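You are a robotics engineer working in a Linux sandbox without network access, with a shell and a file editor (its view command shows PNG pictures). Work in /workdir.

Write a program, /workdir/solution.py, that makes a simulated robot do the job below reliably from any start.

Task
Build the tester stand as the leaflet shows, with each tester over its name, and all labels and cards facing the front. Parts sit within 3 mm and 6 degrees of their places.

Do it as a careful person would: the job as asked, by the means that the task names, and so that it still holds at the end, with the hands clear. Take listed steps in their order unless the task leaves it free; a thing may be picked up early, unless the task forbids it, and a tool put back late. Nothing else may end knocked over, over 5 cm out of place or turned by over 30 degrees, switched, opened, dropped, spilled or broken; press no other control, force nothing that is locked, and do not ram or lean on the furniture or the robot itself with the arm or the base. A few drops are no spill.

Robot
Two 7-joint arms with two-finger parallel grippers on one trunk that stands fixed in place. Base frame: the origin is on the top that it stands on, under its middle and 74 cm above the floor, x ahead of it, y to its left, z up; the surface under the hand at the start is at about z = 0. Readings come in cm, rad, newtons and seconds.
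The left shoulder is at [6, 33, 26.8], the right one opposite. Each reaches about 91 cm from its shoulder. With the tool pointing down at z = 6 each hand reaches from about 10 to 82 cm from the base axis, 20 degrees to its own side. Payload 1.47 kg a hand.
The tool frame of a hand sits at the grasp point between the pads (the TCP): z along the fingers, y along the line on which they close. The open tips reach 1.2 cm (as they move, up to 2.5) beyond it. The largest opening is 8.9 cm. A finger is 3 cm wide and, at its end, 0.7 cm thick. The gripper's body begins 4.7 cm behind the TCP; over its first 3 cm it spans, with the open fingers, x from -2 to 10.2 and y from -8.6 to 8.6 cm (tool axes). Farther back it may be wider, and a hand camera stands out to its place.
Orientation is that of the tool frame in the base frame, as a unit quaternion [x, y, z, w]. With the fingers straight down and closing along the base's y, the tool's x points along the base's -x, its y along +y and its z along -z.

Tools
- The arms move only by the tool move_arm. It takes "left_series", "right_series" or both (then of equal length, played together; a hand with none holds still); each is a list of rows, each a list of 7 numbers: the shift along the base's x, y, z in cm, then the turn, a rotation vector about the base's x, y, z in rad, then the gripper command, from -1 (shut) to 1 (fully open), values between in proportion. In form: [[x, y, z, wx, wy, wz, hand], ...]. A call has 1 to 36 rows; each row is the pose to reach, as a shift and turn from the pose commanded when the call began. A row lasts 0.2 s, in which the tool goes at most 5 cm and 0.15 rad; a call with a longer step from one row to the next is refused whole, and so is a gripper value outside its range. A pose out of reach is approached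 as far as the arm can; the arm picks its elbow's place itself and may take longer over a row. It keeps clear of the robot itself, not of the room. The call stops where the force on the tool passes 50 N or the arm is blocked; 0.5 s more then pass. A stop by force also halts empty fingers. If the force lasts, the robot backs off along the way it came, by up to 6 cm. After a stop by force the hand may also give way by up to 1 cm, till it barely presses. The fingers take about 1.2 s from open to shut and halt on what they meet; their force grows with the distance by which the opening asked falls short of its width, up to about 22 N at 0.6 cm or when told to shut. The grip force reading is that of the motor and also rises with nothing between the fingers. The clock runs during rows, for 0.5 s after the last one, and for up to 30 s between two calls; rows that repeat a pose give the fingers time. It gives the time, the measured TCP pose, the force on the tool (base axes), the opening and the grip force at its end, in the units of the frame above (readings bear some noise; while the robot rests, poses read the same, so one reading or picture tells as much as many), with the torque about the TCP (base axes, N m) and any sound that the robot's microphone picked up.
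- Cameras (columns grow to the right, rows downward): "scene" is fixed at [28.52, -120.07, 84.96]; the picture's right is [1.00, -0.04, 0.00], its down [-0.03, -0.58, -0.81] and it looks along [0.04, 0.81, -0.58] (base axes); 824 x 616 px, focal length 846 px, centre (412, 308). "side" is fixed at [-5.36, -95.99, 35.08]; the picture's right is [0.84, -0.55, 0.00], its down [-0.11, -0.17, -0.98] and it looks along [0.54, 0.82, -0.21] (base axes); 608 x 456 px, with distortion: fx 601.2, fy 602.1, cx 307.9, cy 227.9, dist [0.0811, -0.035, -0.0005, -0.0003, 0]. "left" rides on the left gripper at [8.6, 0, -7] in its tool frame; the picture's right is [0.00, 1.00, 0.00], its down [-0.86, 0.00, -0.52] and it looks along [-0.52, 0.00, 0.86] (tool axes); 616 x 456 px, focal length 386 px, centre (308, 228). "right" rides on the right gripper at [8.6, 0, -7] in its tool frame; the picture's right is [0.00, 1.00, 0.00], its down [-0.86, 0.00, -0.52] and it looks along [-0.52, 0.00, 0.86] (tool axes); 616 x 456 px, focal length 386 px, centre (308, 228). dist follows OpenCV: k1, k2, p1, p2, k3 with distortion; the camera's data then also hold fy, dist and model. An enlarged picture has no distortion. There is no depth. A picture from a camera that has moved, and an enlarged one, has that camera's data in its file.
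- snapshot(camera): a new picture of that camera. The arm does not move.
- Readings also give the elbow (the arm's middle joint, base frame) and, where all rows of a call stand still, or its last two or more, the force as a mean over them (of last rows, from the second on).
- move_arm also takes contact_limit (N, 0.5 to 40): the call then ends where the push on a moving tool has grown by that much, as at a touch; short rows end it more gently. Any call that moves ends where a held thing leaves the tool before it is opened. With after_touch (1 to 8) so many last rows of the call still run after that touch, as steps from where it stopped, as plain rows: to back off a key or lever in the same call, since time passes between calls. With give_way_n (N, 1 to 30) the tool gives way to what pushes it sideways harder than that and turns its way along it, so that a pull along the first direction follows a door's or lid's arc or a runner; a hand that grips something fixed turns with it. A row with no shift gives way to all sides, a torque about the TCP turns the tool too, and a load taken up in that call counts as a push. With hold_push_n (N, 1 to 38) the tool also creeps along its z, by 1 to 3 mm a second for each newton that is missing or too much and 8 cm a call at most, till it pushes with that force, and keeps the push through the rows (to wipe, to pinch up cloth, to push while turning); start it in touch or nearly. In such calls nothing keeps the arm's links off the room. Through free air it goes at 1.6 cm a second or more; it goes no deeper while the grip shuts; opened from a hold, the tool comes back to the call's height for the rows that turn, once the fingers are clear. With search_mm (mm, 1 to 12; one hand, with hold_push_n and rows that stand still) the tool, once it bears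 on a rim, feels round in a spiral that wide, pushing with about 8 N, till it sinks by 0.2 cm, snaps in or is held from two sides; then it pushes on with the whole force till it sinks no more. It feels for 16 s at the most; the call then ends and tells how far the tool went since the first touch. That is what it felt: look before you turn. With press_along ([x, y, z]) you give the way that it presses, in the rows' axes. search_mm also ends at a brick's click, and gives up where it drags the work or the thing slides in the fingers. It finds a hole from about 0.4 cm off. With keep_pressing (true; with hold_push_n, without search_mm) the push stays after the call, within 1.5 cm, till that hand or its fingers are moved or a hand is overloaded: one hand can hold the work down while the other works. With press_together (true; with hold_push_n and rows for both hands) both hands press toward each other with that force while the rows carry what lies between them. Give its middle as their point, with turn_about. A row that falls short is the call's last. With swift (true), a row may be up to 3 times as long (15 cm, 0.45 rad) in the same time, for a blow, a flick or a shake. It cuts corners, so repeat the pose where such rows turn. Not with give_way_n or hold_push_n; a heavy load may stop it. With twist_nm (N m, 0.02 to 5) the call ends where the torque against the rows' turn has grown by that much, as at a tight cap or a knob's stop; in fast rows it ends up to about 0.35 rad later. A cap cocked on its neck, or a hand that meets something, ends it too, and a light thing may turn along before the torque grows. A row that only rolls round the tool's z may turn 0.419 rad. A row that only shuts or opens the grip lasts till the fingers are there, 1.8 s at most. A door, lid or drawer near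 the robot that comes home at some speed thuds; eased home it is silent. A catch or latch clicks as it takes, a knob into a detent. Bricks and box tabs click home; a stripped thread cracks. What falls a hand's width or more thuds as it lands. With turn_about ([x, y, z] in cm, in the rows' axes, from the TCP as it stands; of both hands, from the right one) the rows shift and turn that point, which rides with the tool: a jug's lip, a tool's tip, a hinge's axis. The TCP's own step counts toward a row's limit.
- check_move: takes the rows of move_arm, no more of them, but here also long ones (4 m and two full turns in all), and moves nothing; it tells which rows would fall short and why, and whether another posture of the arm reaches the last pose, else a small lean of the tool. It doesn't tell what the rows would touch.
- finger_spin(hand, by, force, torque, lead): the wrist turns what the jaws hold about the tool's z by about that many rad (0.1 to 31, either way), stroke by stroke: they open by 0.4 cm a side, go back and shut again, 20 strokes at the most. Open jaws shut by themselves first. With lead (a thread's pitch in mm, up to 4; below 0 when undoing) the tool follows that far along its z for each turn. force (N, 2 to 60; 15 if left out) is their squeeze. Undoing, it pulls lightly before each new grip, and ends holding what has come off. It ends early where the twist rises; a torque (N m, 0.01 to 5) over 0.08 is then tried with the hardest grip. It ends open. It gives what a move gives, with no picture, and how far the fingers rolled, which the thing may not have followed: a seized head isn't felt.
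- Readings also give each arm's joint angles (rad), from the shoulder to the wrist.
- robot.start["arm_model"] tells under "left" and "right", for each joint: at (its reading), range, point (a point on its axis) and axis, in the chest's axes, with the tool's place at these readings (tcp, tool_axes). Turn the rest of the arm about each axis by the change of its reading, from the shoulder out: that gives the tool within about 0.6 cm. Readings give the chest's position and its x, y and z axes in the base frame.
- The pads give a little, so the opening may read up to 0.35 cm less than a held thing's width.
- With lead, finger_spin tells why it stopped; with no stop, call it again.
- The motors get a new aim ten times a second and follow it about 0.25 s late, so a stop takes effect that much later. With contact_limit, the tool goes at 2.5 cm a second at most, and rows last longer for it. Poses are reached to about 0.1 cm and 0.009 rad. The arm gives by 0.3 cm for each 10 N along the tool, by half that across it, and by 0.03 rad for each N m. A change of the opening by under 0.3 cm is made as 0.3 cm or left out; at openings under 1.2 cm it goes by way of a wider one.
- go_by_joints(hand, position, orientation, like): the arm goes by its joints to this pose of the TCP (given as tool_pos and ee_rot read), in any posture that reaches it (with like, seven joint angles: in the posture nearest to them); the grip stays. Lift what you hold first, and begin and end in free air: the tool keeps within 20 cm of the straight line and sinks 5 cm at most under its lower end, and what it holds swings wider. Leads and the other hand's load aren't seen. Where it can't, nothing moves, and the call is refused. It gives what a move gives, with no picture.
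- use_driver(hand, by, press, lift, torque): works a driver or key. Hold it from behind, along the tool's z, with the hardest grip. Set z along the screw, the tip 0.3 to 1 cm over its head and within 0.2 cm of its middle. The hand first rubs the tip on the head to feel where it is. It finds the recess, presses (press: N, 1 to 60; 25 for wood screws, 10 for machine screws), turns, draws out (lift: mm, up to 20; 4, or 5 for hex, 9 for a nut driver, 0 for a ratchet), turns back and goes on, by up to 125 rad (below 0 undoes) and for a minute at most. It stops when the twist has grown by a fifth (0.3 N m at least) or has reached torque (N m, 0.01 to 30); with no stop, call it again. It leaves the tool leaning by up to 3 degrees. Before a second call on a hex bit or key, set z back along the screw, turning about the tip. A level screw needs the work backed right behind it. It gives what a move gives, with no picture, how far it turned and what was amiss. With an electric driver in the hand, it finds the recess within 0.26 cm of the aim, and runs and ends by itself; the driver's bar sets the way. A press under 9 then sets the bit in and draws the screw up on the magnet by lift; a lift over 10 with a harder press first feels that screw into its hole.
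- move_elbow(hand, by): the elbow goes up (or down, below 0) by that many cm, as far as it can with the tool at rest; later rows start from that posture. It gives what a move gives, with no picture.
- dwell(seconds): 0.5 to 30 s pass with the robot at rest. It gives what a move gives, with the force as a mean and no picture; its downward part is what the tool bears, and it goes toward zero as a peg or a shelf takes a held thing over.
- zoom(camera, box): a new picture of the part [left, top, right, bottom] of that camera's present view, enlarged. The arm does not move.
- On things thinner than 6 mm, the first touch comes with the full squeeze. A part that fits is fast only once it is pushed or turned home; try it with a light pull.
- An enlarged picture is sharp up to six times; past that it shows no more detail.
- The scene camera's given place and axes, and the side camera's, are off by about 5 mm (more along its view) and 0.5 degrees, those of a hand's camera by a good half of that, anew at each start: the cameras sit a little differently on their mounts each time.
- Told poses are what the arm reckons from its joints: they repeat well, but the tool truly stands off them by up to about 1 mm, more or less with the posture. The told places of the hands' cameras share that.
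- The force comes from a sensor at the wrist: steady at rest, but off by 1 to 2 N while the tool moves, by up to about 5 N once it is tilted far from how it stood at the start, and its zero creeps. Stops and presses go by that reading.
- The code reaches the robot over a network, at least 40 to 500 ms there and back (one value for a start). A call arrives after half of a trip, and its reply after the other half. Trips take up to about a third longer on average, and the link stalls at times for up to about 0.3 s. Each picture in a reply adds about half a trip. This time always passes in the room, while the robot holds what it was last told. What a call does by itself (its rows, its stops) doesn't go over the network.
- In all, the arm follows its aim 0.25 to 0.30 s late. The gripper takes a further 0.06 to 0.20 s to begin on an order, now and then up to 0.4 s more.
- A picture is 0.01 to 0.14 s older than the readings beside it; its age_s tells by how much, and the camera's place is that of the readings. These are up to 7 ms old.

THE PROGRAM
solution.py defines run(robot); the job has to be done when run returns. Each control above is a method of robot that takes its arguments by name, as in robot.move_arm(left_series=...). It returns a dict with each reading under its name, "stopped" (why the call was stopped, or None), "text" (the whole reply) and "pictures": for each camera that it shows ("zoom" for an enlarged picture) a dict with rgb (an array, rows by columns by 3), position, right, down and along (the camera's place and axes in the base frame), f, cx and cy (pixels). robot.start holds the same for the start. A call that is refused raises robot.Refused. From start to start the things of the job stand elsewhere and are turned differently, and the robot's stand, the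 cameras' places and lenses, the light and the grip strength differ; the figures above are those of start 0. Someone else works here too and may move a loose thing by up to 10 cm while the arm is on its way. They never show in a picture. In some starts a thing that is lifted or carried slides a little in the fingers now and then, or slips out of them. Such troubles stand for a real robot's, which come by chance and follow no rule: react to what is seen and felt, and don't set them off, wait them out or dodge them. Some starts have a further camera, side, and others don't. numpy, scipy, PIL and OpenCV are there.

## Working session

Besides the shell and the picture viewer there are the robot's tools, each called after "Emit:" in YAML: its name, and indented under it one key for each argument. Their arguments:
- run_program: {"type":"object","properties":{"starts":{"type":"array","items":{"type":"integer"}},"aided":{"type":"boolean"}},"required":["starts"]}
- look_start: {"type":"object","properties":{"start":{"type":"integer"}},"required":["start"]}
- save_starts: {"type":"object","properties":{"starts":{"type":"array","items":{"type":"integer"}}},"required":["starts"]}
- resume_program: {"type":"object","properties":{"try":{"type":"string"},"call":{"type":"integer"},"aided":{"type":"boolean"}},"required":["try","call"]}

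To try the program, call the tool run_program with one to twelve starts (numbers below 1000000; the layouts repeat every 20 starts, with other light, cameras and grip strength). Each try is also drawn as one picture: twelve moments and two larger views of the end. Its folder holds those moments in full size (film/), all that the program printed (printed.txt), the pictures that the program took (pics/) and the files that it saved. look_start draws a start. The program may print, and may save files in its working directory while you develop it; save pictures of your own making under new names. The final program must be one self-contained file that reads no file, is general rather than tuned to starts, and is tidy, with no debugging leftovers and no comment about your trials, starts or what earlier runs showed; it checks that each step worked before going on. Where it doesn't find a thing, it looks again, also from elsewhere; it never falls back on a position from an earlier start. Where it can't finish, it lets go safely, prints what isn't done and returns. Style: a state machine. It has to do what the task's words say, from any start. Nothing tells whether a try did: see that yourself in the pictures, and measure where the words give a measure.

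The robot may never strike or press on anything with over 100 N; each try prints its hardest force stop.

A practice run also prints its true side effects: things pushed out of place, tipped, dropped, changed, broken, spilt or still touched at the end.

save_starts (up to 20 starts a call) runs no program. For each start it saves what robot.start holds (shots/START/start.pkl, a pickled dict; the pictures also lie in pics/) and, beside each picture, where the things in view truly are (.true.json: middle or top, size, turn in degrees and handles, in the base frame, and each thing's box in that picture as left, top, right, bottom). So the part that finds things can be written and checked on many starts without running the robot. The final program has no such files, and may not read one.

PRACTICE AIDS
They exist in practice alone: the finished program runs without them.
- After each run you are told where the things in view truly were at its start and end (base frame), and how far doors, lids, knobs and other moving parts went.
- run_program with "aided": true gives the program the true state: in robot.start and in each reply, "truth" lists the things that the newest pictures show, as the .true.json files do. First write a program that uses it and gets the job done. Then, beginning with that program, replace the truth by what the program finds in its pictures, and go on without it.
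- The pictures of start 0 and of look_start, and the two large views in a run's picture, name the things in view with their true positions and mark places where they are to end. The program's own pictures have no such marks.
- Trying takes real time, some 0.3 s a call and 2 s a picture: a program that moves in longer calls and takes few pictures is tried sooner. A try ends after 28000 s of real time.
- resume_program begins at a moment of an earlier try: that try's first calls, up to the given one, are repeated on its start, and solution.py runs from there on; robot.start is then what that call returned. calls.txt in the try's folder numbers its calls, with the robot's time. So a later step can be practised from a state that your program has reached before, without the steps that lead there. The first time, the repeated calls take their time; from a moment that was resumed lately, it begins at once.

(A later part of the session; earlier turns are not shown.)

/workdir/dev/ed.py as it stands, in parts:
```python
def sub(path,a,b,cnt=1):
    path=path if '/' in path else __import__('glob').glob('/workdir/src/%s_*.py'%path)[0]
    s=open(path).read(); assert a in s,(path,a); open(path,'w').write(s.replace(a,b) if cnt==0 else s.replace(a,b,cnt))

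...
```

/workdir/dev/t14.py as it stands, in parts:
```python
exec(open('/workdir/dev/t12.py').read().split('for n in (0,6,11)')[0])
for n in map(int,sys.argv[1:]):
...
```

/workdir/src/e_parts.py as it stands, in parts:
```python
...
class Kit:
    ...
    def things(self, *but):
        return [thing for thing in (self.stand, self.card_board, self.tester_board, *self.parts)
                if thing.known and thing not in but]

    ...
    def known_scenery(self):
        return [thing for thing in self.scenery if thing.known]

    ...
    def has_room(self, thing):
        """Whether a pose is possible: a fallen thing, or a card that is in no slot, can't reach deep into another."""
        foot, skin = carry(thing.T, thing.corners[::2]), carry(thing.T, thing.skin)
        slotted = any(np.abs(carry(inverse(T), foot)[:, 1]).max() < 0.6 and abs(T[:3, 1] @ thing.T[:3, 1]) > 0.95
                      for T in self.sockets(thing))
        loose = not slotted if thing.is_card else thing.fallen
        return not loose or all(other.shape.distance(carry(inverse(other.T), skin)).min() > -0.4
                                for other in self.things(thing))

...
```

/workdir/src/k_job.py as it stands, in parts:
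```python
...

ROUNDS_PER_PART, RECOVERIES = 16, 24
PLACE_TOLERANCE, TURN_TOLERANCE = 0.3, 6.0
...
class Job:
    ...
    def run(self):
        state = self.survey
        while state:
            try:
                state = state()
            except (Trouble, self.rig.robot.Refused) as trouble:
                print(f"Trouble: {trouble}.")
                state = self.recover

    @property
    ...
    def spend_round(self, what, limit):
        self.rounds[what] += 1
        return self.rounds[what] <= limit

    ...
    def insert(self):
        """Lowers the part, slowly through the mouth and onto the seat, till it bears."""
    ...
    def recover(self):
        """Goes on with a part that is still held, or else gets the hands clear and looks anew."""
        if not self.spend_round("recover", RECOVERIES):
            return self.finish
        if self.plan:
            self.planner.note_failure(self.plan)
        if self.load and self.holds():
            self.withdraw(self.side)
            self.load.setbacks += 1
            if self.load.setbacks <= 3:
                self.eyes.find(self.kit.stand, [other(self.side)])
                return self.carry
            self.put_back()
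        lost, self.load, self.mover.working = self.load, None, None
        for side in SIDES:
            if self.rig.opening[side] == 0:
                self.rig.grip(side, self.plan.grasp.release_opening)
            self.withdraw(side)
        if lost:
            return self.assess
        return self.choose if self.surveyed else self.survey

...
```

```bash
cd /workdir; cat src/f_robot*; cat dev/dbg.py; cat dev/ed.py; cat dev/build.py
```

```text
# ---------------------------------------------------------------- the robot

SIDES = ("left", "right")
ROWS_PER_CALL = 36
ELBOW_HEIGHT = 50.0
DRAG_PUSH = 3.0
BRISK, GENTLE = (4.0, 7.5), (1.3, 4.5)
FELL_SHORT = "fell short"
HOME_POSTURE = np.radians([30, -40, -35, 114, -22, 100, -121])


class Trouble(Exception):
    """A step did not work as meant."""


def other(side):
    return SIDES[1 - SIDES.index(side)]


def wrapped(degrees):
    return (degrees + 180) % 360 - 180


def hand_yaw(tool):
    """The hand's turn about the vertical; 0 with its camera toward the robot."""
    return np.degrees(np.arctan2(-tool[0, 1], tool[1, 1]))


def hand_pose(at, yaw=0.0, lean=0.0):
    return pose(at) @ spin(EZ, yaw - 90) @ spin(EX, lean) @ FINGERS_DOWN


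@dataclass
class Leg:
    """A straight move of the tool, during which it turns about the vertical by the given angle."""
    start: np.ndarray
    end: np.ndarray
    turn: float = 0.0

    def poses(self, shares):
        rest = step_between(self.start, pose(self.end[:3, 3], (spin(EZ, -self.turn) @ self.end)[:3, :3]))
        poses = [stepped(self.start, share * rest) for share in shares]
        for share, T in zip(shares, poses):
            T[:3, :3] = spin(EZ, share * self.turn)[:3, :3] @ T[:3, :3]
        return poses

    def count(self, cm, degrees):
        rest = apart(self.start, spin(EZ, -self.turn) @ self.end)[1]
        return int(max(apart(self.start, self.end)[0] / cm, (abs(self.turn) + rest) / degrees)) + 1

    def even(self, cm, degrees):
        count = self.count(cm, degrees)
        return self.poses(np.arange(1, count + 1) / count)

    def eased(self, cm, degrees):
        count = self.count(cm, degrees)
        pace = np.minimum(1, (1 + np.minimum(np.arange(count + 2), np.arange(count + 2)[::-1])) / 3)
        return self.poses(np.cumsum(pace) / pace.sum()) + [self.end]


class Rig:
    """The two arms and their cameras."""

    def __init__(self, robot):
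        self.robot, self.reply = robot, robot.start
        self.opening = {side: OPEN for side in SIDES}
        self.mount = {side: Mount() for side in SIDES}
        self.lens, self.on_tool, self.shoulder, self.roll_sign = {}, {}, {}, {}
        for side in SIDES:
            self.lens[side] = View(robot.start["pictures"][side], side)
            self.on_tool[side] = inverse(self.tool(side)) @ self.lens[side].told
            model = robot.start["arm_model"][side]
            self.shoulder[side] = np.add(robot.start["chest position"], model["point"][0])
            self.roll_sign[side] = -np.sign(np.dot(model["axis"][6], self.tool(side)[:3, 2]))

    def tool(self, side):
        return pose(self.reply[side + "_tool_pos"], Rotation.from_quat(self.reply[side + "_ee_rot"]).as_matrix())

    def home(self, side):
        return hand_pose((34, 1.45 * self.shoulder[side][1], 40), 60 * np.sign(self.shoulder[side][1]))

    def width(self, side):
        return float(np.clip(self.reply[side + "_grip_width"], 0, OPEN))

    def roll(self, side):
        return np.degrees(self.reply[side + "_joint angles"][6])

    def rows(self, side, start, poses):
        rows, last = [], np.zeros(3)
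        for T in poses:
            step = step_between(start, T)
            options = step[3:] + 2 * np.pi * np.outer((0, -1, 1), unit(step[3:]))
            last = options[np.argmin(np.linalg.norm(options - last, axis=1))]
            rows.append([*map(float, step[:3]), *map(float, last), 2 * self.opening[side] / OPEN - 1])
        return rows

    def reaches(self, side, legs):
        poses = [T for leg in legs for T in leg.even(25, 50)]
        try:
            reply = self.robot.check_move(**{side + "_series": self.rows(side, self.tool(side), poses)})
        except self.robot.Refused:
            return False
        return "fall short" not in reply["text"]

    def play(self, side, poses, **options):
        """Moves through the poses, one a row. Returns why the arm stopped early, or None."""
        start = self.tool(side)
        while poses:
            count = sum(1 for _ in itertools.takewhile(lambda T: apart(start, T)[1] < 165, poses[:ROWS_PER_CALL]))
            rows = self.rows(side, start, poses[:count])
            self.reply = self.robot.move_arm(**{side + "_series": rows}, **options)
            start, poses = poses[count - 1], poses[count:]
            if self.reply["stopped"]:
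                return self.reply["stopped"]
            distance, angle = apart(start, self.tool(side))
            if distance > 0.8 or angle > 3:
                return FELL_SHORT
        return None

    def follow(self, side, legs, pace=BRISK):
        stopped = self.play(side, [T for leg in legs for T in leg.eased(*pace)])
        sag = ELBOW_HEIGHT - self.reply[side + "_elbow"][2]
        if sag > 8 and not stopped:
            self.reply = self.robot.move_elbow(hand=side, by=float(sag))
        return stopped

    def weight(self, side):
        return -self.reply[side + "_contact_force"][2]

    def feel(self, side, target, pace, force):
        """Goes straight to the target, pace cm a row, but no further than a touch."""
        return self.play(side, Leg(self.tool(side), target).even(pace, 3), contact_limit=force)

    def rub(self, side, target):
        """Goes level to the target with a light push downward, in short strokes, till something holds it back."""
        for stop in Leg(self.tool(side), target).even(2.5, 20):
            here = self.tool(side)
            self.play(side, Leg(here, raised(stop, here[2, 3] - stop[2, 3])).even(0.5, 4),
                      hold_push_n=DRAG_PUSH, press_along=[0, 0, -1])
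            if self.reply["stopped"] or np.linalg.norm(self.reply[side + "_contact_force"][:2]) > 2 * DRAG_PUSH:
                break

    def in_home_posture(self, side):
        return np.abs(HOME_POSTURE - self.reply[side + "_joint angles"]).max() < 0.15

    def take_home_posture(self, side):
        """Goes home by the joints, which unwinds the wrist and lifts the elbow."""
        home = self.home(side)
        turn = Rotation.from_matrix(home[:3, :3]).as_quat()
        try:
            self.reply = self.robot.go_by_joints(
                hand=side, position=home[:3, 3].tolist(), orientation=turn.tolist(), like=HOME_POSTURE.tolist())
        except self.robot.Refused as refusal:
            if apart(self.tool(side), home)[0] > 3:
                raise Trouble(f"the {side} arm can't get out of the way") from refusal

    def grip(self, side, opening):
        self.opening[side] = opening
        self.play(side, [self.tool(side)])

    def viewpoint(self, side, target, distance, yaw, lean, off_axis=0.0):
        """The tool pose at which the camera has the target that far away, off_axis degrees from its middle."""
        turn = hand_pose((0, 0, 0), yaw, lean)
        seen = carry(self.on_tool[side] @ spin(EX, off_axis), EZ * distance)
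        return pose(target - carry(turn, seen)) @ turn

    def arm(self, side):
        shoulder = self.shoulder[side]
        return Arm([shoulder * (1, 1, 0), shoulder, self.reply[side + "_elbow"], carry(self.tool(side), -EZ * WRIST)])

    def view(self, side, picture, error):
        hands = [Placed(self.tool(s), gripper_shape(self.width(s), s != side)) for s in SIDES]
        return View(picture, side, self.mount[side], error, hands + [self.arm(s) for s in SIDES])

    def snapshot(self, side, error=None):
        return self.view(side, self.robot.snapshot(camera=side)["pictures"][side], error)

    def close_up(self, side, points, margin=1.0, error=None):
        """An enlarged picture of what surrounds the points."""
        lens = self.lens[side]
        lens.told, lens.mount = self.tool(side) @ self.on_tool[side], self.mount[side]
        pixels, depth = lens.project(np.atleast_2d(points))
        pad = margin * lens.f / np.median(depth)
        low, high = np.clip([pixels.min(axis=0) - pad, pixels.max(axis=0) + pad], 0, lens.size)
        size = lens.size * np.clip(np.max((high - low) / lens.size), 1 / 6, 1)
        if size[0] > 0.9 * lens.size[0]:
            return self.snapshot(side, error)
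        corner = np.clip((low + high - size) / 2, 0, lens.size - size)
        reply = self.robot.zoom(camera=side, box=[int(v) for v in (*corner, *(corner + size))])
        return self.view(side, reply["pictures"]["zoom"], error)
import pickle, time, json
np.set_printoptions(precision=2,suppress=True,linewidth=170)
_LOG=open('log.txt','w')
_ARM=open('arm.txt','w')
def log(*a): print(*a,file=_LOG,flush=True)
def show(T): return '%s y%.1f t%.1f'%(np.round(T[:3,3],2),heading(T),tilt(T))
NAMES={'stand':'tester stand','night lotion':'night lotion tester','foot talc':'foot talc tester','hand lotion':'hand lotion tester','left post':'grooved post','right post':'grooved post'}
class Proxy:
    def __init__(s,r): s.r=r; s.start=r.start; s.Refused=r.Refused; s.n=0; s.truth={}; s.take(r.start); s.t=0
    def take(s,rep):
        new={}
        for t in rep.get('truth') or []: new.setdefault(t['name'],[]).append(t)
        s.truth.update(new)
    def __getattr__(s,name):
        def call(**k):
            s.n+=1; rep=getattr(s.r,name)(**k); s.take(rep); s.t=rep.get('time_s',s.t)
            for p in (rep.get('pictures') or {}).values(): p['id']='%03d_%s'%(s.n,'zoom' if name=='zoom' else k.get('camera'))
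            if name=='check_move' and 'fall short' in rep['text']: log('      #%d short'%s.n,rep['text'][:150])
            if name in('move_arm','go_by_joints','move_elbow'):
                h='left' if 'left_series' in k or k.get('hand')=='left' else 'right'
                print(s.n,name,h,rep[h+'_tool_pos'],'yaw %.0f'%hand_yaw(pose(turn=Rotation.from_quat(rep[h+'_ee_rot']).as_matrix())),'q',np.degrees(rep[h+'_joint angles']).round().astype(int),'elbow',rep[h+'_elbow'],'easy %.0f'%JOB.planner.easy_roll(h,pose(rep[h+'_tool_pos'],Rotation.from_quat(rep[h+'_ee_rot']).as_matrix())),file=_ARM,flush=True)
                if rep['stopped'] or 'contact_limit' in k or 'sound' in rep['text']:
                    log('      #%d %s %s'%(s.n,name,h),rep[h+'_tool_pos'],'F',rep[h+'_contact_force'],'w',rep[h+'_grip_width'],(rep['stopped'] or '')[:75],{a:b for a,b in rep.items() if 'sound' in a} or '')
            return rep
        return call
def true_of(thing):
    c=PX.truth.get(NAMES.get(thing.name,thing.name))
    return min(c,key=lambda t:np.linalg.norm(np.array(t['centre'])-thing.middle())) if c else None
def versus(thing):
    t=true_of(thing)
    if not t: return ''
    o='err %s'%np.round(thing.middle()-t['centre'],2)
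    if t.get('yaw') is not None: o+=' dyaw %.1f'%wrapped(heading(thing.T)-t['yaw'])
    return o+(' ttilt %s'%t['tilt'] if t.get('tilt') else '')
def draw(view,things,others=()):
    im=np.ascontiguousarray((255*(view.rgb[:,:,::-1]/255.)**.8).astype('u1'))
    for t in things:
        m=EdgeMatch(view,t,.15,list(things)+list(others))
        if not len(m.local): continue
        close=(m.belief*(np.abs(m.found)<np.maximum(.05*m.scale,1)[:,None])).max(1)
        for p,c in zip(m.pixels,close): cv2.circle(im,(int(p[0]*8),int(p[1]*8)),8,(0,255,0) if c>.4 else (0,0,255),-1,cv2.LINE_AA,3)
    return im[::-1,::-1].copy()
VIEWS=[]; REC=[]
_vinit=View.__init__
def _vi(s,picture,*a,**k):
    _vinit(s,picture,*a,**k); s.id=picture.get('id'); s.truth=dict(PX.truth)
    if s.id: VIEWS.append(s)
View.__init__=_vi
def record(tag,things,views):
    kit=JOB.kit
    REC.append(dict(tag=tag,n=PX.n,things=[t.name for t in things],poses={t.name:t.T.copy() for t in kit.things()+kit.known_scenery()+list(things)},
        views=[dict(id=v.id,white=v.mount.white,mount=v.mount.T.copy(),error=v.error.T.copy(),side=v.side,hands=[(h.T,h.shape.boxes[0][0][1]*2,len(h.shape.boxes)) for h in v.limbs[:2]],arms=[a.balls for a in v.limbs[2:]],truth=v.truth) for v in views]))
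    del VIEWS[:-26]
    for v in VIEWS: v.blurs.clear()
def wrap(name,things_of):
    f=getattr(Eyes,name)
    def g(s,*a,**k):
        first=PX.n; r=None
        try:
            r=f(s,*a,**k); return r
        finally:
            things=things_of(s,*a); views=a[1] if name=='measure_seated' else [v for v in VIEWS if int(v.id.split('_')[0])>first]
            record(name,things,views)
            for t in things: log('    #%d %s %s %s -> %s'%(PX.n,name,t.name,a[0] if isinstance(a[0],str) else '',r if name!='measure_seated' else t in (r or [])),show(t.T),versus(t),'sup',[round(float(support([v],t,s.kit.things(t))),2) for v in views] if len(views)<10 else round(support(views,t,s.kit.things(t)),2))
    setattr(Eyes,name,g)
wrap('track',lambda s,side,t,*a:[t]); wrap('calibrate',lambda s,side:[s.kit.stand])
wrap('measure_load',lambda s,side,load,*a:[load.part,s.kit.stand,*s.kit.mates(load.part)]); wrap('measure_seated',lambda s,parts,*a:[*parts,s.kit.stand])
wrap('inspect',lambda s,p:[p]); wrap('check_load',lambda s,side,load:[load.part])
_strayed=Eyes.has_strayed
def _st(s,thing,views):
    r=_strayed(s,thing,views)
    if r: record('strayed',[thing],views); log('    #%d STRAYED'%PX.n,thing.name,versus(thing),[round(float(support([v],thing,s.kit.things(thing),.2)),2) for v in views])
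    return r
Eyes.has_strayed=_st
_search=Eyes.search
def _se(s,thing,views,near):
    t0=time.process_time(); r=_search(s,thing,views,near); record('search',[thing],views); REC[-1]['near']=near; REC[-1]['ok']=r
    log('    #%d search %s -> %s'%(PX.n,thing.name,r),show(thing.T),versus(thing),'sup %.2f'%support(views,thing,s.kit.things(thing),least=.45),'cpu %.0f'%(time.process_time()-t0)); return r
Eyes.search=_se
_ink=ink
def ink(view,part,others):
    r=_ink(view,part,others); record('label',[part],[view]); log('    #%d ink'%PX.n,part.name,r and round(float(r),3)); return r
def wrap_state(name):
    f=getattr(Job,name)
    def g(s,*a):
        log('#%d t=%.0f rt=%.0f %s %s'%(PX.n,PX.t,time.time()-T0,name.upper(),s.part.name if s.part else ''))
        try: r=f(s,*a)
        except Exception as e: log('  TROUBLE',e); raise
        if name=='make_plan':
            p=s.plan; g=p.grasp.tool
            log('  plan',p.side,'cost %.1f w %.1f yaw %.0f>%.0f lean %.0f'%(p.cost,p.grasp.width,hand_yaw(s.part.T@g),hand_yaw(p.goal@g),np.degrees(np.arcsin(-g[2,0]))),'final' if p.final else 'relay '+show(p.goal))
        if name=='take' and s.load: log('  width %.2f'%s.rig.width(s.side),'held-nominal',step_between(inverse(s.load.grasp.tool),s.load.held)*[1,1,1,57,57,57])
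        if name=='lift': log('  weight %.1f'%(s.rig.weight(s.side)-s.tare))
        if name=='align' and s.load: log('  miss %.3f'%s.miss(),'held-nominal',step_between(inverse(s.load.grasp.tool),s.load.held)*[1,1,1,57,57,57])
        if name=='insert' and s.load: log('  left %.2f'%(s.rig.tool(s.side)[2,3]-s.goal(0)[2,3]))
        if name=='verify': log('  on stand',step_between(s.part.seat,inverse(s.kit.stand.T)@s.part.T)*[1,1,1,57,57,57])
        if name=='survey': log('  mounts',[step_between(np.eye(4),s.rig.mount[h].T)*[1,1,1,57,57,57] for h in SIDES])
        return r
    setattr(Job,name,g)
for _n,_f in list(vars(Job).items()):
    if callable(_f) and _f.__code__.co_argcount==1 and _n not in('run','miss','let_go','holds','put_back','hover','grips'): wrap_state(_n)
def run(robot):
    global PX,JOB,T0
    T0=time.time(); PX=Proxy(robot); JOB=Job(PX)
    try: JOB.run()
    finally: pickle.dump(REC,open('rec.pkl','wb')); log('END cpu %.0f rss %.0f MB'%(time.process_time(),__import__('resource').getrusage(0).ru_maxrss/1e3))
def sub(path,a,b,cnt=1):
    path=path if '/' in path else __import__('glob').glob('/workdir/src/%s_*.py'%path)[0]
    s=open(path).read(); assert a in s,(path,a); open(path,'w').write(s.replace(a,b) if cnt==0 else s.replace(a,b,cnt))

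def between(letter,a,b,new):
    p=__import__('glob').glob('/workdir/src/%s_*.py'%letter)[0]; s=open(p).read(); i=s.index(a); j=s.index(b,i) if b else len(s)
    open(p,'w').write(s[:i]+new+s[j:])
"""build.py [tail.py ...]: concatenates src/ (and dev tails) into solution.py"""
import glob,sys,os
os.chdir('/workdir')
s=''.join(open(f).read() for f in sorted(glob.glob('src/*.py')))
for t in sys.argv[1:]:
    s+='\n\n'+(open('dev/'+t).read() if t.endswith('.py') else t)+'\n'
open('solution.py','w').write(s)
compile(s,'solution.py','exec')
print(len(s.splitlines()),'lines')
```

```bash
cd /workdir; cp -r src old/src_040; python3 - <<'E'
import sys; sys.path.insert(0,'/workdir/dev')
from ed import *
sub('e','''                                for other in self.things(thing))''','''                                for other in self.things(thing) + self.known_scenery())''')
sub('k','''                state = self.recover
''','''                hopeful = self.spend_round(str(trouble), REPEATS) and self.spend_round("troubles", RECOVERIES)
                state = self.recover if hopeful else self.finish
''')
sub('k','''        if not self.spend_round("recover", RECOVERIES):
            return self.finish
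''','')
sub('k','ROUNDS_PER_PART, RECOVERIES = 16, 24','ROUNDS_PER_PART, RECOVERIES, REPEATS = 16, 24, 6')
E
python3 dev/build.py dbg.py
```

```text
2675 lines
```

Emit:
run_program:
  starts: [134,135,136,137,138,139]

```text
start 134: the program ran to its end; ended at 1208 s after 670 calls; force stops 0; side effects: none; picture: runs/041_start134/film.png
truly, at the start (base frame, cm): tester stand middle [24.0, 0.1, 1.2], turned -100.0 degrees; plinth middle [18.6, -18.5, 2.2], turned -124.0 degrees; night lotion tester middle [31.5, -28.2, 5.9], turned -79.0 degrees; hand lotion tester middle [25.6, -31.2, 5.4], turned -136.0 degrees; foot talc tester middle [29.8, -19.1, 4.8], turned -79.0 degrees; grooved post middle [26.1, 32.7, 5.8], turned -96.0 degrees; grooved post middle [24.9, 19.7, 5.8], turned -96.0 degrees; header card middle [32.1, 25.5, 9.3], turned -96.0 degrees; price ticket middle [20.2, 26.7, 2.7], turned -96.0 degrees; tester stand leaflet middle [51.7, -35.8, 13.3], turned -80.0 degrees; baby t-shirt middle [49.1, 3.0, 3.8], its own corners (two of the hem, then the upper outer ends) [[44.3, -0.6, 0.6], [47.6, 0.8, 0.6], [57.3, -2.1, 1.1], [45.5, 12.2, 0.5]], the middle of its top edge [57.2, 7.5, 1.1], 24% lying open; linen basket middle [48.5, 4.0, 3.5], turned -90.0 degrees; card board middle [26.0, 26.1, 1.9], turned -96.0 degrees; tester board middle [25.9, -24.4, 0.3], turned -79.0 degrees
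truly, at the end (base frame, cm): tester stand middle [24.0, 0.1, 1.2], turned -100.0 degrees; plinth middle [23.7, 0.2, 3.2], turned 80.0 degrees; night lotion tester middle [23.8, 0.2, 8.6], turned -101.0 degrees; hand lotion tester middle [25.0, 7.2, 5.7], turned -100.0 degrees; foot talc tester middle [22.6, -6.9, 5.1], turned -99.0 degrees; grooved post middle [29.6, 8.4, 5.4], turned -100.0 degrees; grooved post middle [26.6, -9.6, 5.4], turned -100.0 degrees; header card middle [28.1, -0.6, 10.9], turned -100.0 degrees; price ticket middle [19.7, 0.9, 3.1], turned -100.0 degrees; pump head middle [26.0, -72.0, 18.9], turned -90.0 degrees; screw collar middle [26.0, -70.0, 13.5], turned -90.0 degrees; lotion pump middle [26.0, -70.0, 12.0], turned -90.0 degrees; tester stand leaflet middle [51.7, -35.8, 13.3], turned -80.0 degrees; bulk lotion bottle middle [26.0, -70.0, 6.9], turned -90.0 degrees
The tester stand is built.

start 135: the program ran to its end; ended at 1830 s after 1066 calls; force stops 0; side effects: none; picture: runs/041_start135/film.png
truly, at the start (base frame, cm): tester stand middle [27.1, -9.4, 1.2], turned -86.0 degrees; plinth middle [17.1, -27.3, 2.1], turned 135.0 degrees; night lotion tester middle [30.6, -36.2, 5.9], turned -33.0 degrees; hand lotion tester middle [24.1, -38.4, 5.4], turned 135.0 degrees; foot talc tester middle [31.4, -29.3, 4.8], turned -89.0 degrees; grooved post middle [25.2, 25.2, 5.8], turned -90.0 degrees; grooved post middle [25.2, 12.2, 5.8], turned -90.0 degrees; header card middle [31.9, 18.7, 9.3], turned -90.0 degrees; price ticket middle [19.9, 18.7, 2.7], turned -90.0 degrees; baby t-shirt middle [49.1, -7.0, 3.8], its own corners (two of the hem, then the upper outer ends) [[44.3, -10.6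, 0.6], [47.6, -9.2, 0.6], [57.3, -12.1, 1.1], [45.5, 2.2, 0.5]], the middle of its top edge [57.2, -2.5, 1.1], 24% lying open; linen basket middle [48.5, -6.0, 3.5], turned -90.0 degrees; tester stand leaflet middle [50.8, -45.2, 13.3], turned -99.0 degrees; card board middle [25.7, 18.7, 1.9], turned -90.0 degrees; tester board middle [26.7, -33.9, 0.3], turned -89.0 degrees
truly, at the end (base frame, cm): tester stand middle [27.1, -9.4, 1.2], turned -86.0 degrees; plinth middle [27.0, -9.4, 3.2], turned -86.0 degrees; night lotion tester middle [27.0, -9.5, 8.6], turned -84.0 degrees; hand lotion tester middle [26.4, -2.2, 5.7], turned -85.0 degrees; foot talc tester middle [27.5, -16.6, 5.1], turned -87.0 degrees; grooved post middle [30.6, 0.0, 5.4], turned -86.0 degrees; grooved post middle [32.0, -18.2, 5.4], turned -85.0 degrees; header card middle [31.3, -9.0, 10.9], turned -86.0 degrees; price ticket middle [22.7, -9.7, 3.1], turned -86.0 degrees; tester stand leaflet middle [50.8, -45.2, 13.3], turned -99.0 degrees; pump head middle [26.0, -82.0, 18.9], turned -90.0 degrees; screw collar middle [26.0, -80.0, 13.5], turned -90.0 degrees; lotion pump middle [26.0, -80.0, 12.0], turned -90.0 degrees; tester board middle [26.7, -33.9, 0.3], turned -89.0 degrees
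Trouble: the right hand was stopped on its way: stopped in row 29 (right hand): the held thing left the tool; the commanded pose is now the measured one.
Trouble: the right hand was stopped on its way: stopped in row 26 (right hand): the held thing left the tool; the commanded pose is now the measured one.
Trouble: the left hand was stopped on its way: stopped in row 7 (left hand): the held thing left the tool; the commanded pose is now the measured one.
Trouble: the hand lotion was caught on something.
Trouble: the left hand was stopped on its way: stopped in row 5 (left hand): the held thing left the tool; the commanded pose is now the measured one.
The tester stand is built.

start 136: the program ran to its end; ended at 1133 s after 683 calls; force stops 0; side effects: none; picture: runs/041_start136/film.png
truly, at the start (base frame, cm): tester stand middle [28.5, 5.4, 1.2], turned -79.0 degrees; plinth middle [22.6, -17.0, 2.2], turned 15.0 degrees; night lotion tester middle [36.3, -23.3, 5.9], turned -90.0 degrees; hand lotion tester middle [28.6, -24.5, 5.4], turned 79.0 degrees; foot talc tester middle [34.4, -15.3, 4.8], turned 45.0 degrees; grooved post middle [31.0, 38.0, 5.8], turned -90.0 degrees; grooved post middle [31.0, 25.0, 5.8], turned -90.0 degrees; header card middle [37.7, 31.5, 9.3], turned -90.0 degrees; price ticket middle [25.7, 31.5, 2.7], turned -90.0 degrees; card board middle [31.5, 31.5, 1.9], turned -90.0 degrees; baby t-shirt middle [54.1, 7.9, 3.8], its own corners (two of the hem, then the upper outer ends) [[49.3, 4.4, 0.6], [52.6, 5.8, 0.6], [62.3, 2.9, 1.1], [50.5, 17.2, 0.5]], the middle of its top edge [62.2, 12.4, 1.1], 24% lying open; linen basket middle [53.5, 9.0, 3.5], turned -90.0 degrees; tester board middle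 [31.5, -18.5, 0.3], turned -90.0 degrees; tester stand leaflet middle [56.5, -31.7, 13.3], turned -102.0 degrees
truly, at the end (base frame, cm): tester stand middle [28.5, 5.4, 1.2], turned -79.0 degrees; plinth middle [28.3, 5.3, 3.2], turned 101.0 degrees; night lotion tester middle [28.3, 5.4, 8.6], turned -80.0 degrees; hand lotion tester middle [26.9, 12.5, 5.7], turned -79.0 degrees; foot talc tester middle [29.7, -1.7, 5.1], turned -78.0 degrees; grooved post middle [30.8, 15.2, 5.4], turned -79.0 degrees; grooved post middle [34.3, -2.8, 5.4], turned -78.0 degrees; header card middle [32.6, 6.1, 10.9], turned -79.0 degrees; price ticket middle [24.1, 4.6, 3.1], turned -79.0 degrees; pump head middle [31.0, -67.0, 18.9], turned -90.0 degrees; screw collar middle [31.0, -65.0, 13.5], turned -90.0 degrees; lotion pump middle [31.0, -65.0, 12.0], turned -90.0 degrees; bulk lotion bottle middle [31.0, -65.0, 6.9], turned -90.0 degrees; tester stand leaflet middle [56.5, -31.7, 13.3], turned -102.0 degrees; card board middle [31.5, 31.5, 1.9], turned -90.0 degrees
The tester stand is built.

start 137: the program ran to its end; ended at 1077 s after 741 calls; force stops 0; side effects: none; picture: runs/041_start137/film.png
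truly, at the start (base frame, cm): tester stand middle [22.6, 1.6, 1.2], turned -84.0 degrees; plinth middle [20.6, -16.3, 2.2], turned -116.0 degrees; night lotion tester middle [28.0, -29.2, 5.9], turned -121.0 degrees; hand lotion tester middle [19.9, -28.2, 5.4], turned -89.0 degrees; foot talc tester middle [27.9, -17.6, 4.8], turned 77.0 degrees; grooved post middle [26.2, 32.4, 5.8], turned -91.0 degrees; grooved post middle [26.0, 19.4, 5.8], turned -91.0 degrees; header card middle [32.8, 25.8, 9.3], turned -91.0 degrees; price ticket middle [20.8, 26.0, 2.7], turned -91.0 degrees; tester stand leaflet middle [53.6, -36.8, 13.3], turned -78.0 degrees; baby t-shirt middle [49.1, 3.0, 3.8], its own corners (two of the hem, then the upper outer ends) [[44.3, -0.6, 0.6], [47.6, 0.8, 0.6], [57.3, -2.1, 1.1], [45.5, 12.2, 0.5]], the middle of its top edge [57.2, 7.5, 1.1], 24% lying open; card board middle [26.6, 25.9, 1.9], turned -91.0 degrees; linen basket middle [48.5, 4.0, 3.5], turned -90.0 degrees; tester board middle [24.6, -23.4, 0.3], turned -89.0 degrees
truly, at the end (base frame, cm): tester stand middle [22.6, 1.6, 1.2], turned -84.0 degrees; plinth middle [22.4, 1.6, 3.2], turned 96.0 degrees; night lotion tester middle [22.5, 1.7, 8.6], turned -86.0 degrees; hand lotion tester middle [21.6, 8.8, 5.7], turned -85.0 degrees; foot talc tester middle [23.1, -5.5, 5.1], turned -85.0 degrees; grooved post middle [25.7, 11.2, 5.4], turned -84.0 degrees; grooved post middle [27.7, -7.0, 5.4], turned -84.0 degrees; header card middle [26.7, 2.0, 10.9], turned -84.0 degrees; price ticket middle [18.2, 1.1, 3.1], turned -84.0 degrees; pump head middle [26.0, -72.0, 18.9], turned -90.0 degrees; screw collar middle [26.0, -70.0, 13.5], turned -90.0 degrees; lotion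 pump middle [26.0, -70.0, 12.0], turned -90.0 degrees; tester stand leaflet middle [53.6, -36.8, 13.3], turned -78.0 degrees; bulk lotion bottle middle [26.0, -70.0, 6.9], turned -90.0 degrees
The tester stand is built.

start 138: the program ran to its end; ended at 1139 s after 744 calls; force stops 0; side effects: none; picture: runs/041_start138/film.png
truly, at the start (base frame, cm): tester stand middle [29.3, -2.7, 1.2], turned -85.0 degrees; plinth middle [30.2, -23.8, 2.2], turned 1.0 degrees; night lotion tester middle [36.9, -32.2, 5.9], turned -86.0 degrees; hand lotion tester middle [27.3, -33.0, 5.4], turned -86.0 degrees; foot talc tester middle [36.2, -23.0, 4.8], turned -86.0 degrees; grooved post middle [30.8, 30.7, 5.8], turned -92.0 degrees; grooved post middle [30.5, 17.7, 5.8], turned -92.0 degrees; header card middle [37.4, 24.1, 9.3], turned -92.0 degrees; price ticket middle [25.4, 24.4, 2.7], turned -92.0 degrees; tester board middle [31.7, -27.8, 0.3], turned -86.0 degrees; baby t-shirt middle [54.1, -2.0, 3.8], its own corners (two of the hem, then the upper outer ends) [[49.3, -5.6, 0.6], [52.6, -4.2, 0.6], [62.3, -7.1, 1.1], [50.5, 7.2, 0.5]], the middle of its top edge [62.2, 2.5, 1.1], 24% lying open; tester stand leaflet middle [58.9, -40.0, 13.3], turned -82.0 degrees; linen basket middle [53.5, -1.0, 3.5], turned -90.0 degrees; card board middle [31.2, 24.2, 1.9], turned -92.0 degrees
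truly, at the end (base frame, cm): tester stand middle [29.3, -2.7, 1.2], turned -85.0 degrees; plinth middle [29.1, -2.8, 3.2], turned -85.0 degrees; night lotion tester middle [29.2, -2.8, 8.6], turned -84.0 degrees; hand lotion tester middle [28.6, 4.4, 5.7], turned -85.0 degrees; foot talc tester middle [29.7, -10.0, 5.1], turned -86.0 degrees; grooved post middle [32.8, 6.7, 5.4], turned -85.0 degrees; grooved post middle [34.3, -11.5, 5.4], turned -85.0 degrees; header card middle [33.5, -2.4, 10.9], turned -85.0 degrees; price ticket middle [24.9, -3.1, 3.1], turned -85.0 degrees; pump head middle [31.0, -77.0, 18.9], turned -90.0 degrees; screw collar middle [31.0, -75.0, 13.5], turned -90.0 degrees; lotion pump middle [31.0, -75.0, 12.0], turned -90.0 degrees; tester stand leaflet middle [58.9, -40.0, 13.3], turned -82.0 degrees; bulk lotion bottle middle [31.0, -75.0, 6.9], turned -90.0 degrees; tester board middle [31.7, -27.8, 0.3], turned -86.0 degrees
The tester stand is built.

start 139: the program ran to its end; ended at 1033 s after 659 calls; force stops 0; side effects: none; picture: runs/041_start139/film.png
truly, at the start (base frame, cm): tester stand middle [28.3, 0.4, 1.2], turned -86.0 degrees; plinth middle [18.0, -16.9, 2.2], turned -155.0 degrees; night lotion tester middle [29.7, -27.7, 5.9], turned -88.0 degrees; hand lotion tester middle [19.2, -29.4, 5.4], turned 152.0 degrees; foot talc tester middle [29.3, -18.4, 4.8], turned -88.0 degrees; grooved post middle [26.0, 33.0, 5.8], turned -90.0 degrees; grooved post middle [26.0, 20.0, 5.8], turned -90.0 degrees; header card middle [32.7, 26.5, 9.3], turned -90.0 degrees; price ticket middle [20.7, 26.5, 2.7], turned -90.0 degrees; baby t-shirt middle [49.1, 3.0, 3.8], its own corners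 (two of the hem, then the upper outer ends) [[44.3, -0.6, 0.6], [47.6, 0.8, 0.6], [57.3, -2.1, 1.1], [45.5, 12.2, 0.5]], the middle of its top edge [57.2, 7.5, 1.1], 24% lying open; card board middle [26.5, 26.5, 1.9], turned -90.0 degrees; linen basket middle [48.5, 4.0, 3.5], turned -90.0 degrees; tester board middle [24.7, -23.1, 0.3], turned -88.0 degrees; tester stand leaflet middle [50.7, -36.5, 13.3], turned -85.0 degrees
truly, at the end (base frame, cm): tester stand middle [28.3, 0.4, 1.2], turned -86.0 degrees; plinth middle [28.1, 0.4, 3.2], turned -86.0 degrees; night lotion tester middle [28.1, 0.4, 8.6], turned -86.0 degrees; hand lotion tester middle [27.6, 7.6, 5.7], turned -86.0 degrees; foot talc tester middle [28.6, -6.7, 5.1], turned -88.0 degrees; grooved post middle [31.8, 9.9, 5.4], turned -86.0 degrees; grooved post middle [33.1, -8.4, 5.4], turned -87.0 degrees; header card middle [32.5, 0.7, 10.9], turned -86.0 degrees; price ticket middle [23.8, 0.1, 3.1], turned -86.0 degrees; pump head middle [26.0, -72.0, 18.9], turned -90.0 degrees; screw collar middle [26.0, -70.0, 13.5], turned -90.0 degrees; lotion pump middle [26.0, -70.0, 12.0], turned -90.0 degrees; tester stand leaflet middle [50.7, -36.5, 13.3], turned -85.0 degrees; bulk lotion bottle middle [26.0, -70.0, 6.9], turned -90.0 degrees; card board middle [26.5, 26.5, 1.9], turned -90.0 degrees
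The tester stand is built.
```

View /workdir/runs/041_start135/film.png

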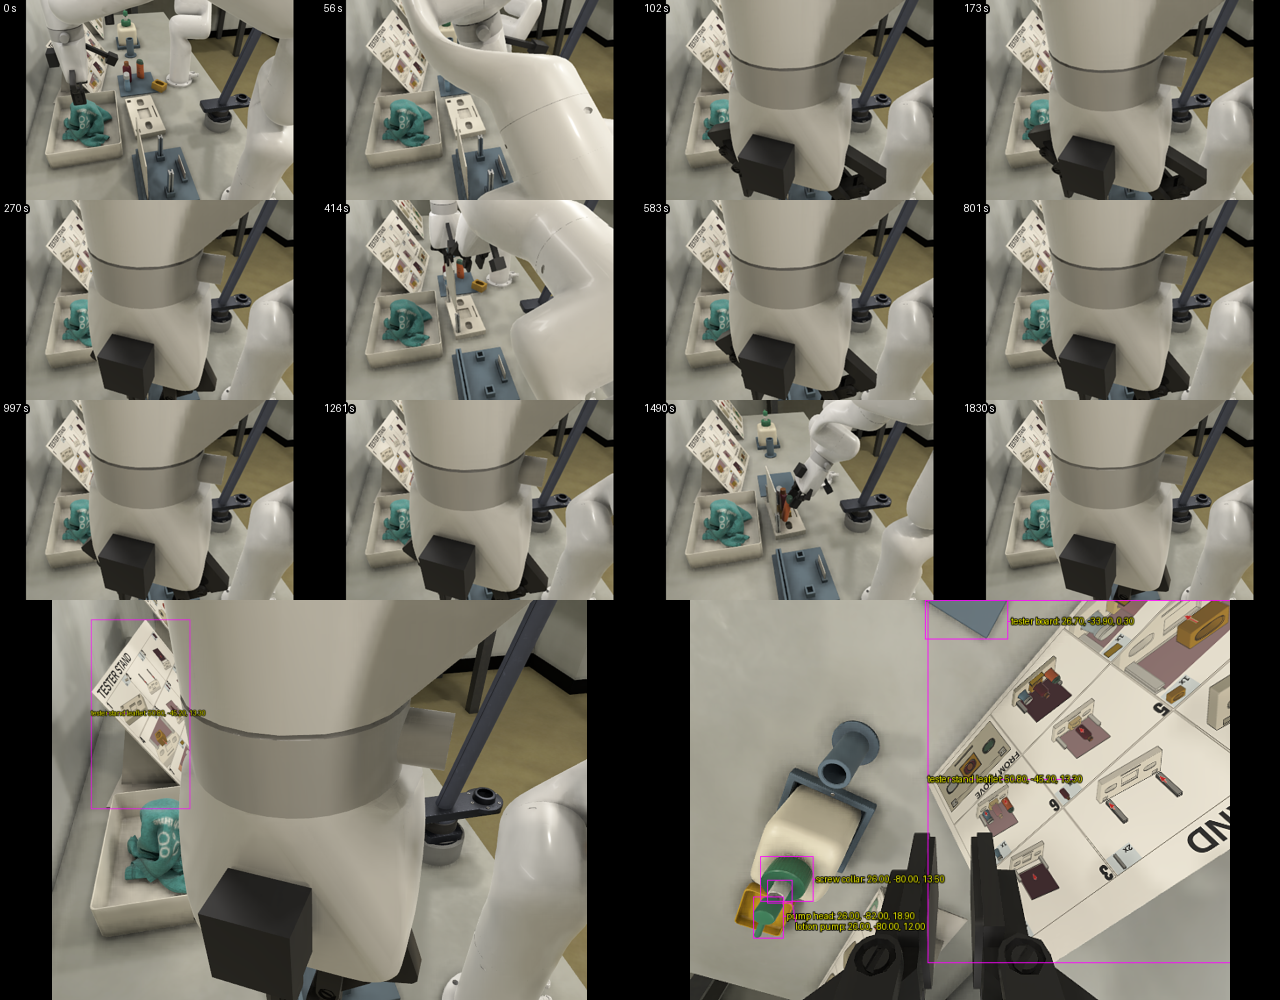

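```bash
cd /workdir; grep -E "^#|TROUBLE|plan|left the tool|weight" runs/041_start135/log.txt | cut -c1-170 | awk 'NR>0' | grep -vE "CHOOSE|LOCATE|APPROACH|RELEASE|VERIFY" | head -150
```

```text
#0 t=0 rt=0 SURVEY 
#92 t=164 rt=101 MAKE_PLAN right post
  plan left cost 0.0 w 1.6 yaw 1>4 lean -0 final
#104 t=181 rt=109 TAKE right post
#109 t=190 rt=112 LIFT right post
  weight 0.7
#111 t=193 rt=114 CARRY right post
#114 t=203 rt=119 ALIGN right post
#145 t=238 rt=146 INSERT right post
#158 t=257 rt=154 MAKE_PLAN left post
  plan right cost 0.0 w 1.6 yaw -0>4 lean -0 final
#170 t=279 rt=162 TAKE left post
#175 t=288 rt=165 LIFT left post
  weight 0.6
#177 t=291 rt=167 CARRY left post
#179 t=300 rt=170 ALIGN left post
#210 t=331 rt=193 INSERT left post
#229 t=359 rt=207 MAKE_PLAN header card
  plan right cost 0.2 w 0.3 yaw -90>-86 lean -0 final
#239 t=373 rt=214 TAKE header card
#243 t=381 rt=216 LIFT header card
  weight 0.4
#245 t=385 rt=218 CARRY header card
#247 t=393 rt=222 ALIGN header card
#284 t=430 rt=250 INSERT header card
#299 t=453 rt=262 MAKE_PLAN plinth
  plan left cost 2.4 w 5.8 yaw -135>4 lean 22 final
#311 t=475 rt=273 TAKE plinth
#315 t=485 rt=278 LIFT plinth
  weight 0.9
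#317 t=488 rt=280 CARRY plinth
#320 t=504 rt=288 ALIGN plinth
#344 t=533 rt=312 INSERT plinth
#365 t=577 rt=337 MAKE_PLAN night lotion
  plan right cost 1.4 w 4.0 yaw 58>4 lean 15 final
#377 t=601 rt=348 TAKE night lotion
#382 t=612 rt=352 LIFT night lotion
  weight 0.1
#384 t=614 rt=354 CARRY night lotion
#388 t=639 rt=365 ALIGN night lotion
#414 t=660 rt=386 INSERT night lotion
#430 t=686 rt=398 MAKE_PLAN foot talc
  plan left cost 3.4 w 4.1 yaw 1>4 lean 25 final
#447 t=709 rt=412 TAKE foot talc
#451 t=717 rt=415 LIFT foot talc
  weight 0.5
#453 t=719 rt=417 CARRY foot talc
#458 t=729 rt=423 ALIGN foot talc
#487 t=762 rt=455 INSERT foot talc
#502 t=784 rt=469 MAKE_PLAN hand lotion
  plan right cost 0.9 w 3.9 yaw -136>4 lean 35 final
#515 t=809 rt=480 TAKE hand lotion
#519 t=818 rt=483 LIFT hand lotion
  weight 0.4
#521 t=820 rt=484 CARRY hand lotion
      #523 move_arm right [19.97, -21.26, 13.72] F [-0.2, -0.2, -0.2] w 2.03 stopped in row 29 (right hand): the held thing left the tool; the commanded 
  TROUBLE the right hand was stopped on its way: stopped in row 29 (right hand): the held thing left the tool; the commanded pose is now the measured one
#523 t=828 rt=488 RECOVER hand lotion
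#525 t=834 rt=490 ASSESS hand lotion
#592 t=960 rt=607 MAKE_PLAN hand lotion
  plan right cost 4.9 w 3.7 yaw -80>45 lean -45 relay [23.22  5.04  0.  ] y-45.0 t0.0
#604 t=1003 rt=726 TAKE hand lotion
#609 t=1015 rt=730 LIFT hand lotion
  weight 0.8
#611 t=1018 rt=732 CARRY hand lotion
      #614 move_arm right [15.66, 6.31, 10.81] F [-0.4, -0.5, -0.7] w 0.17 stopped in row 26 (right hand): the held thing left the tool; the commanded 
  TROUBLE the right hand was stopped on its way: stopped in row 26 (right hand): the held thing left the tool; the commanded pose is now the measured one
#614 t=1032 rt=740 RECOVER hand lotion
#616 t=1039 rt=742 ASSESS hand lotion
#671 t=1142 rt=816 MAKE_PLAN hand lotion
  plan left cost 9.7 w 3.9 yaw -168>90 lean 90 relay [ 14.22 -17.82   1.11] y-180.0 t90.0
#687 t=1190 rt=912 TAKE hand lotion
#692 t=1202 rt=916 LIFT hand lotion
  weight 1.4
#694 t=1204 rt=917 CARRY hand lotion
      #697 move_arm left [14.25, -16.39, 12.44] F [0.1, -0.7, 0.4] w 0.0 stopped in row 7 (left hand): the held thing left the tool; the commanded p 
  TROUBLE the left hand was stopped on its way: stopped in row 7 (left hand): the held thing left the tool; the commanded pose is now the measured one
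#697 t=1215 rt=924 RECOVER hand lotion
#699 t=1222 rt=926 ASSESS hand lotion
#755 t=1307 rt=996 MAKE_PLAN hand lotion
  plan left cost 4.2 w 3.7 yaw 87>4 lean 45 final
#764 t=1338 rt=1026 TAKE hand lotion
#769 t=1350 rt=1030 LIFT hand lotion
      #771 move_arm left [12.29, -21.85, 6.24] F [-0.3, -0.1, 0.2] w 0.49 stopped in row 2 (left hand): the held thing left the tool; the commanded p 
  TROUBLE the hand lotion was caught on something
#773 t=1359 rt=1033 RECOVER hand lotion
#810 t=1433 rt=1085 MAKE_PLAN hand lotion
  plan left cost 4.5 w 3.9 yaw 84>4 lean 45 final
#819 t=1463 rt=1113 TAKE hand lotion
#823 t=1474 rt=1116 LIFT hand lotion
  weight 1.0
#825 t=1476 rt=1118 CARRY hand lotion
#828 t=1490 rt=1124 ALIGN hand lotion
#882 t=1574 rt=1178 INSERT hand lotion
#902 t=1604 rt=1192 MAKE_PLAN price ticket
  plan left cost 2.5 w 0.2 yaw 90>94 lean 15 final
#913 t=1622 rt=1201 TAKE price ticket
#917 t=1631 rt=1204 LIFT price ticket
  weight 0.3
#919 t=1634 rt=1206 CARRY price ticket
      #921 move_arm left [19.94, 15.9, 13.2] F [0.2, -0.5, -0.2] w 0.0 stopped in row 5 (left hand): the held thing left the tool; the commanded p 
  TROUBLE the left hand was stopped on its way: stopped in row 5 (left hand): the held thing left the tool; the commanded pose is now the measured one
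#921 t=1636 rt=1207 RECOVER price ticket
#923 t=1641 rt=1209 ASSESS price ticket
#969 t=1701 rt=1238 MAKE_PLAN price ticket
  plan right cost 2.8 w 0.2 yaw -89>-86 lean 7 final
#985 t=1728 rt=1249 TAKE price ticket
#989 t=1737 rt=1252 LIFT price ticket
  weight 0.3
#991 t=1740 rt=1254 CARRY price ticket
#993 t=1746 rt=1256 ALIGN price ticket
#1023 t=1776 rt=1276 INSERT price ticket
#1032 t=1786 rt=1282 REVIEW 
#1062 t=1814 rt=1305 FINISH 
```

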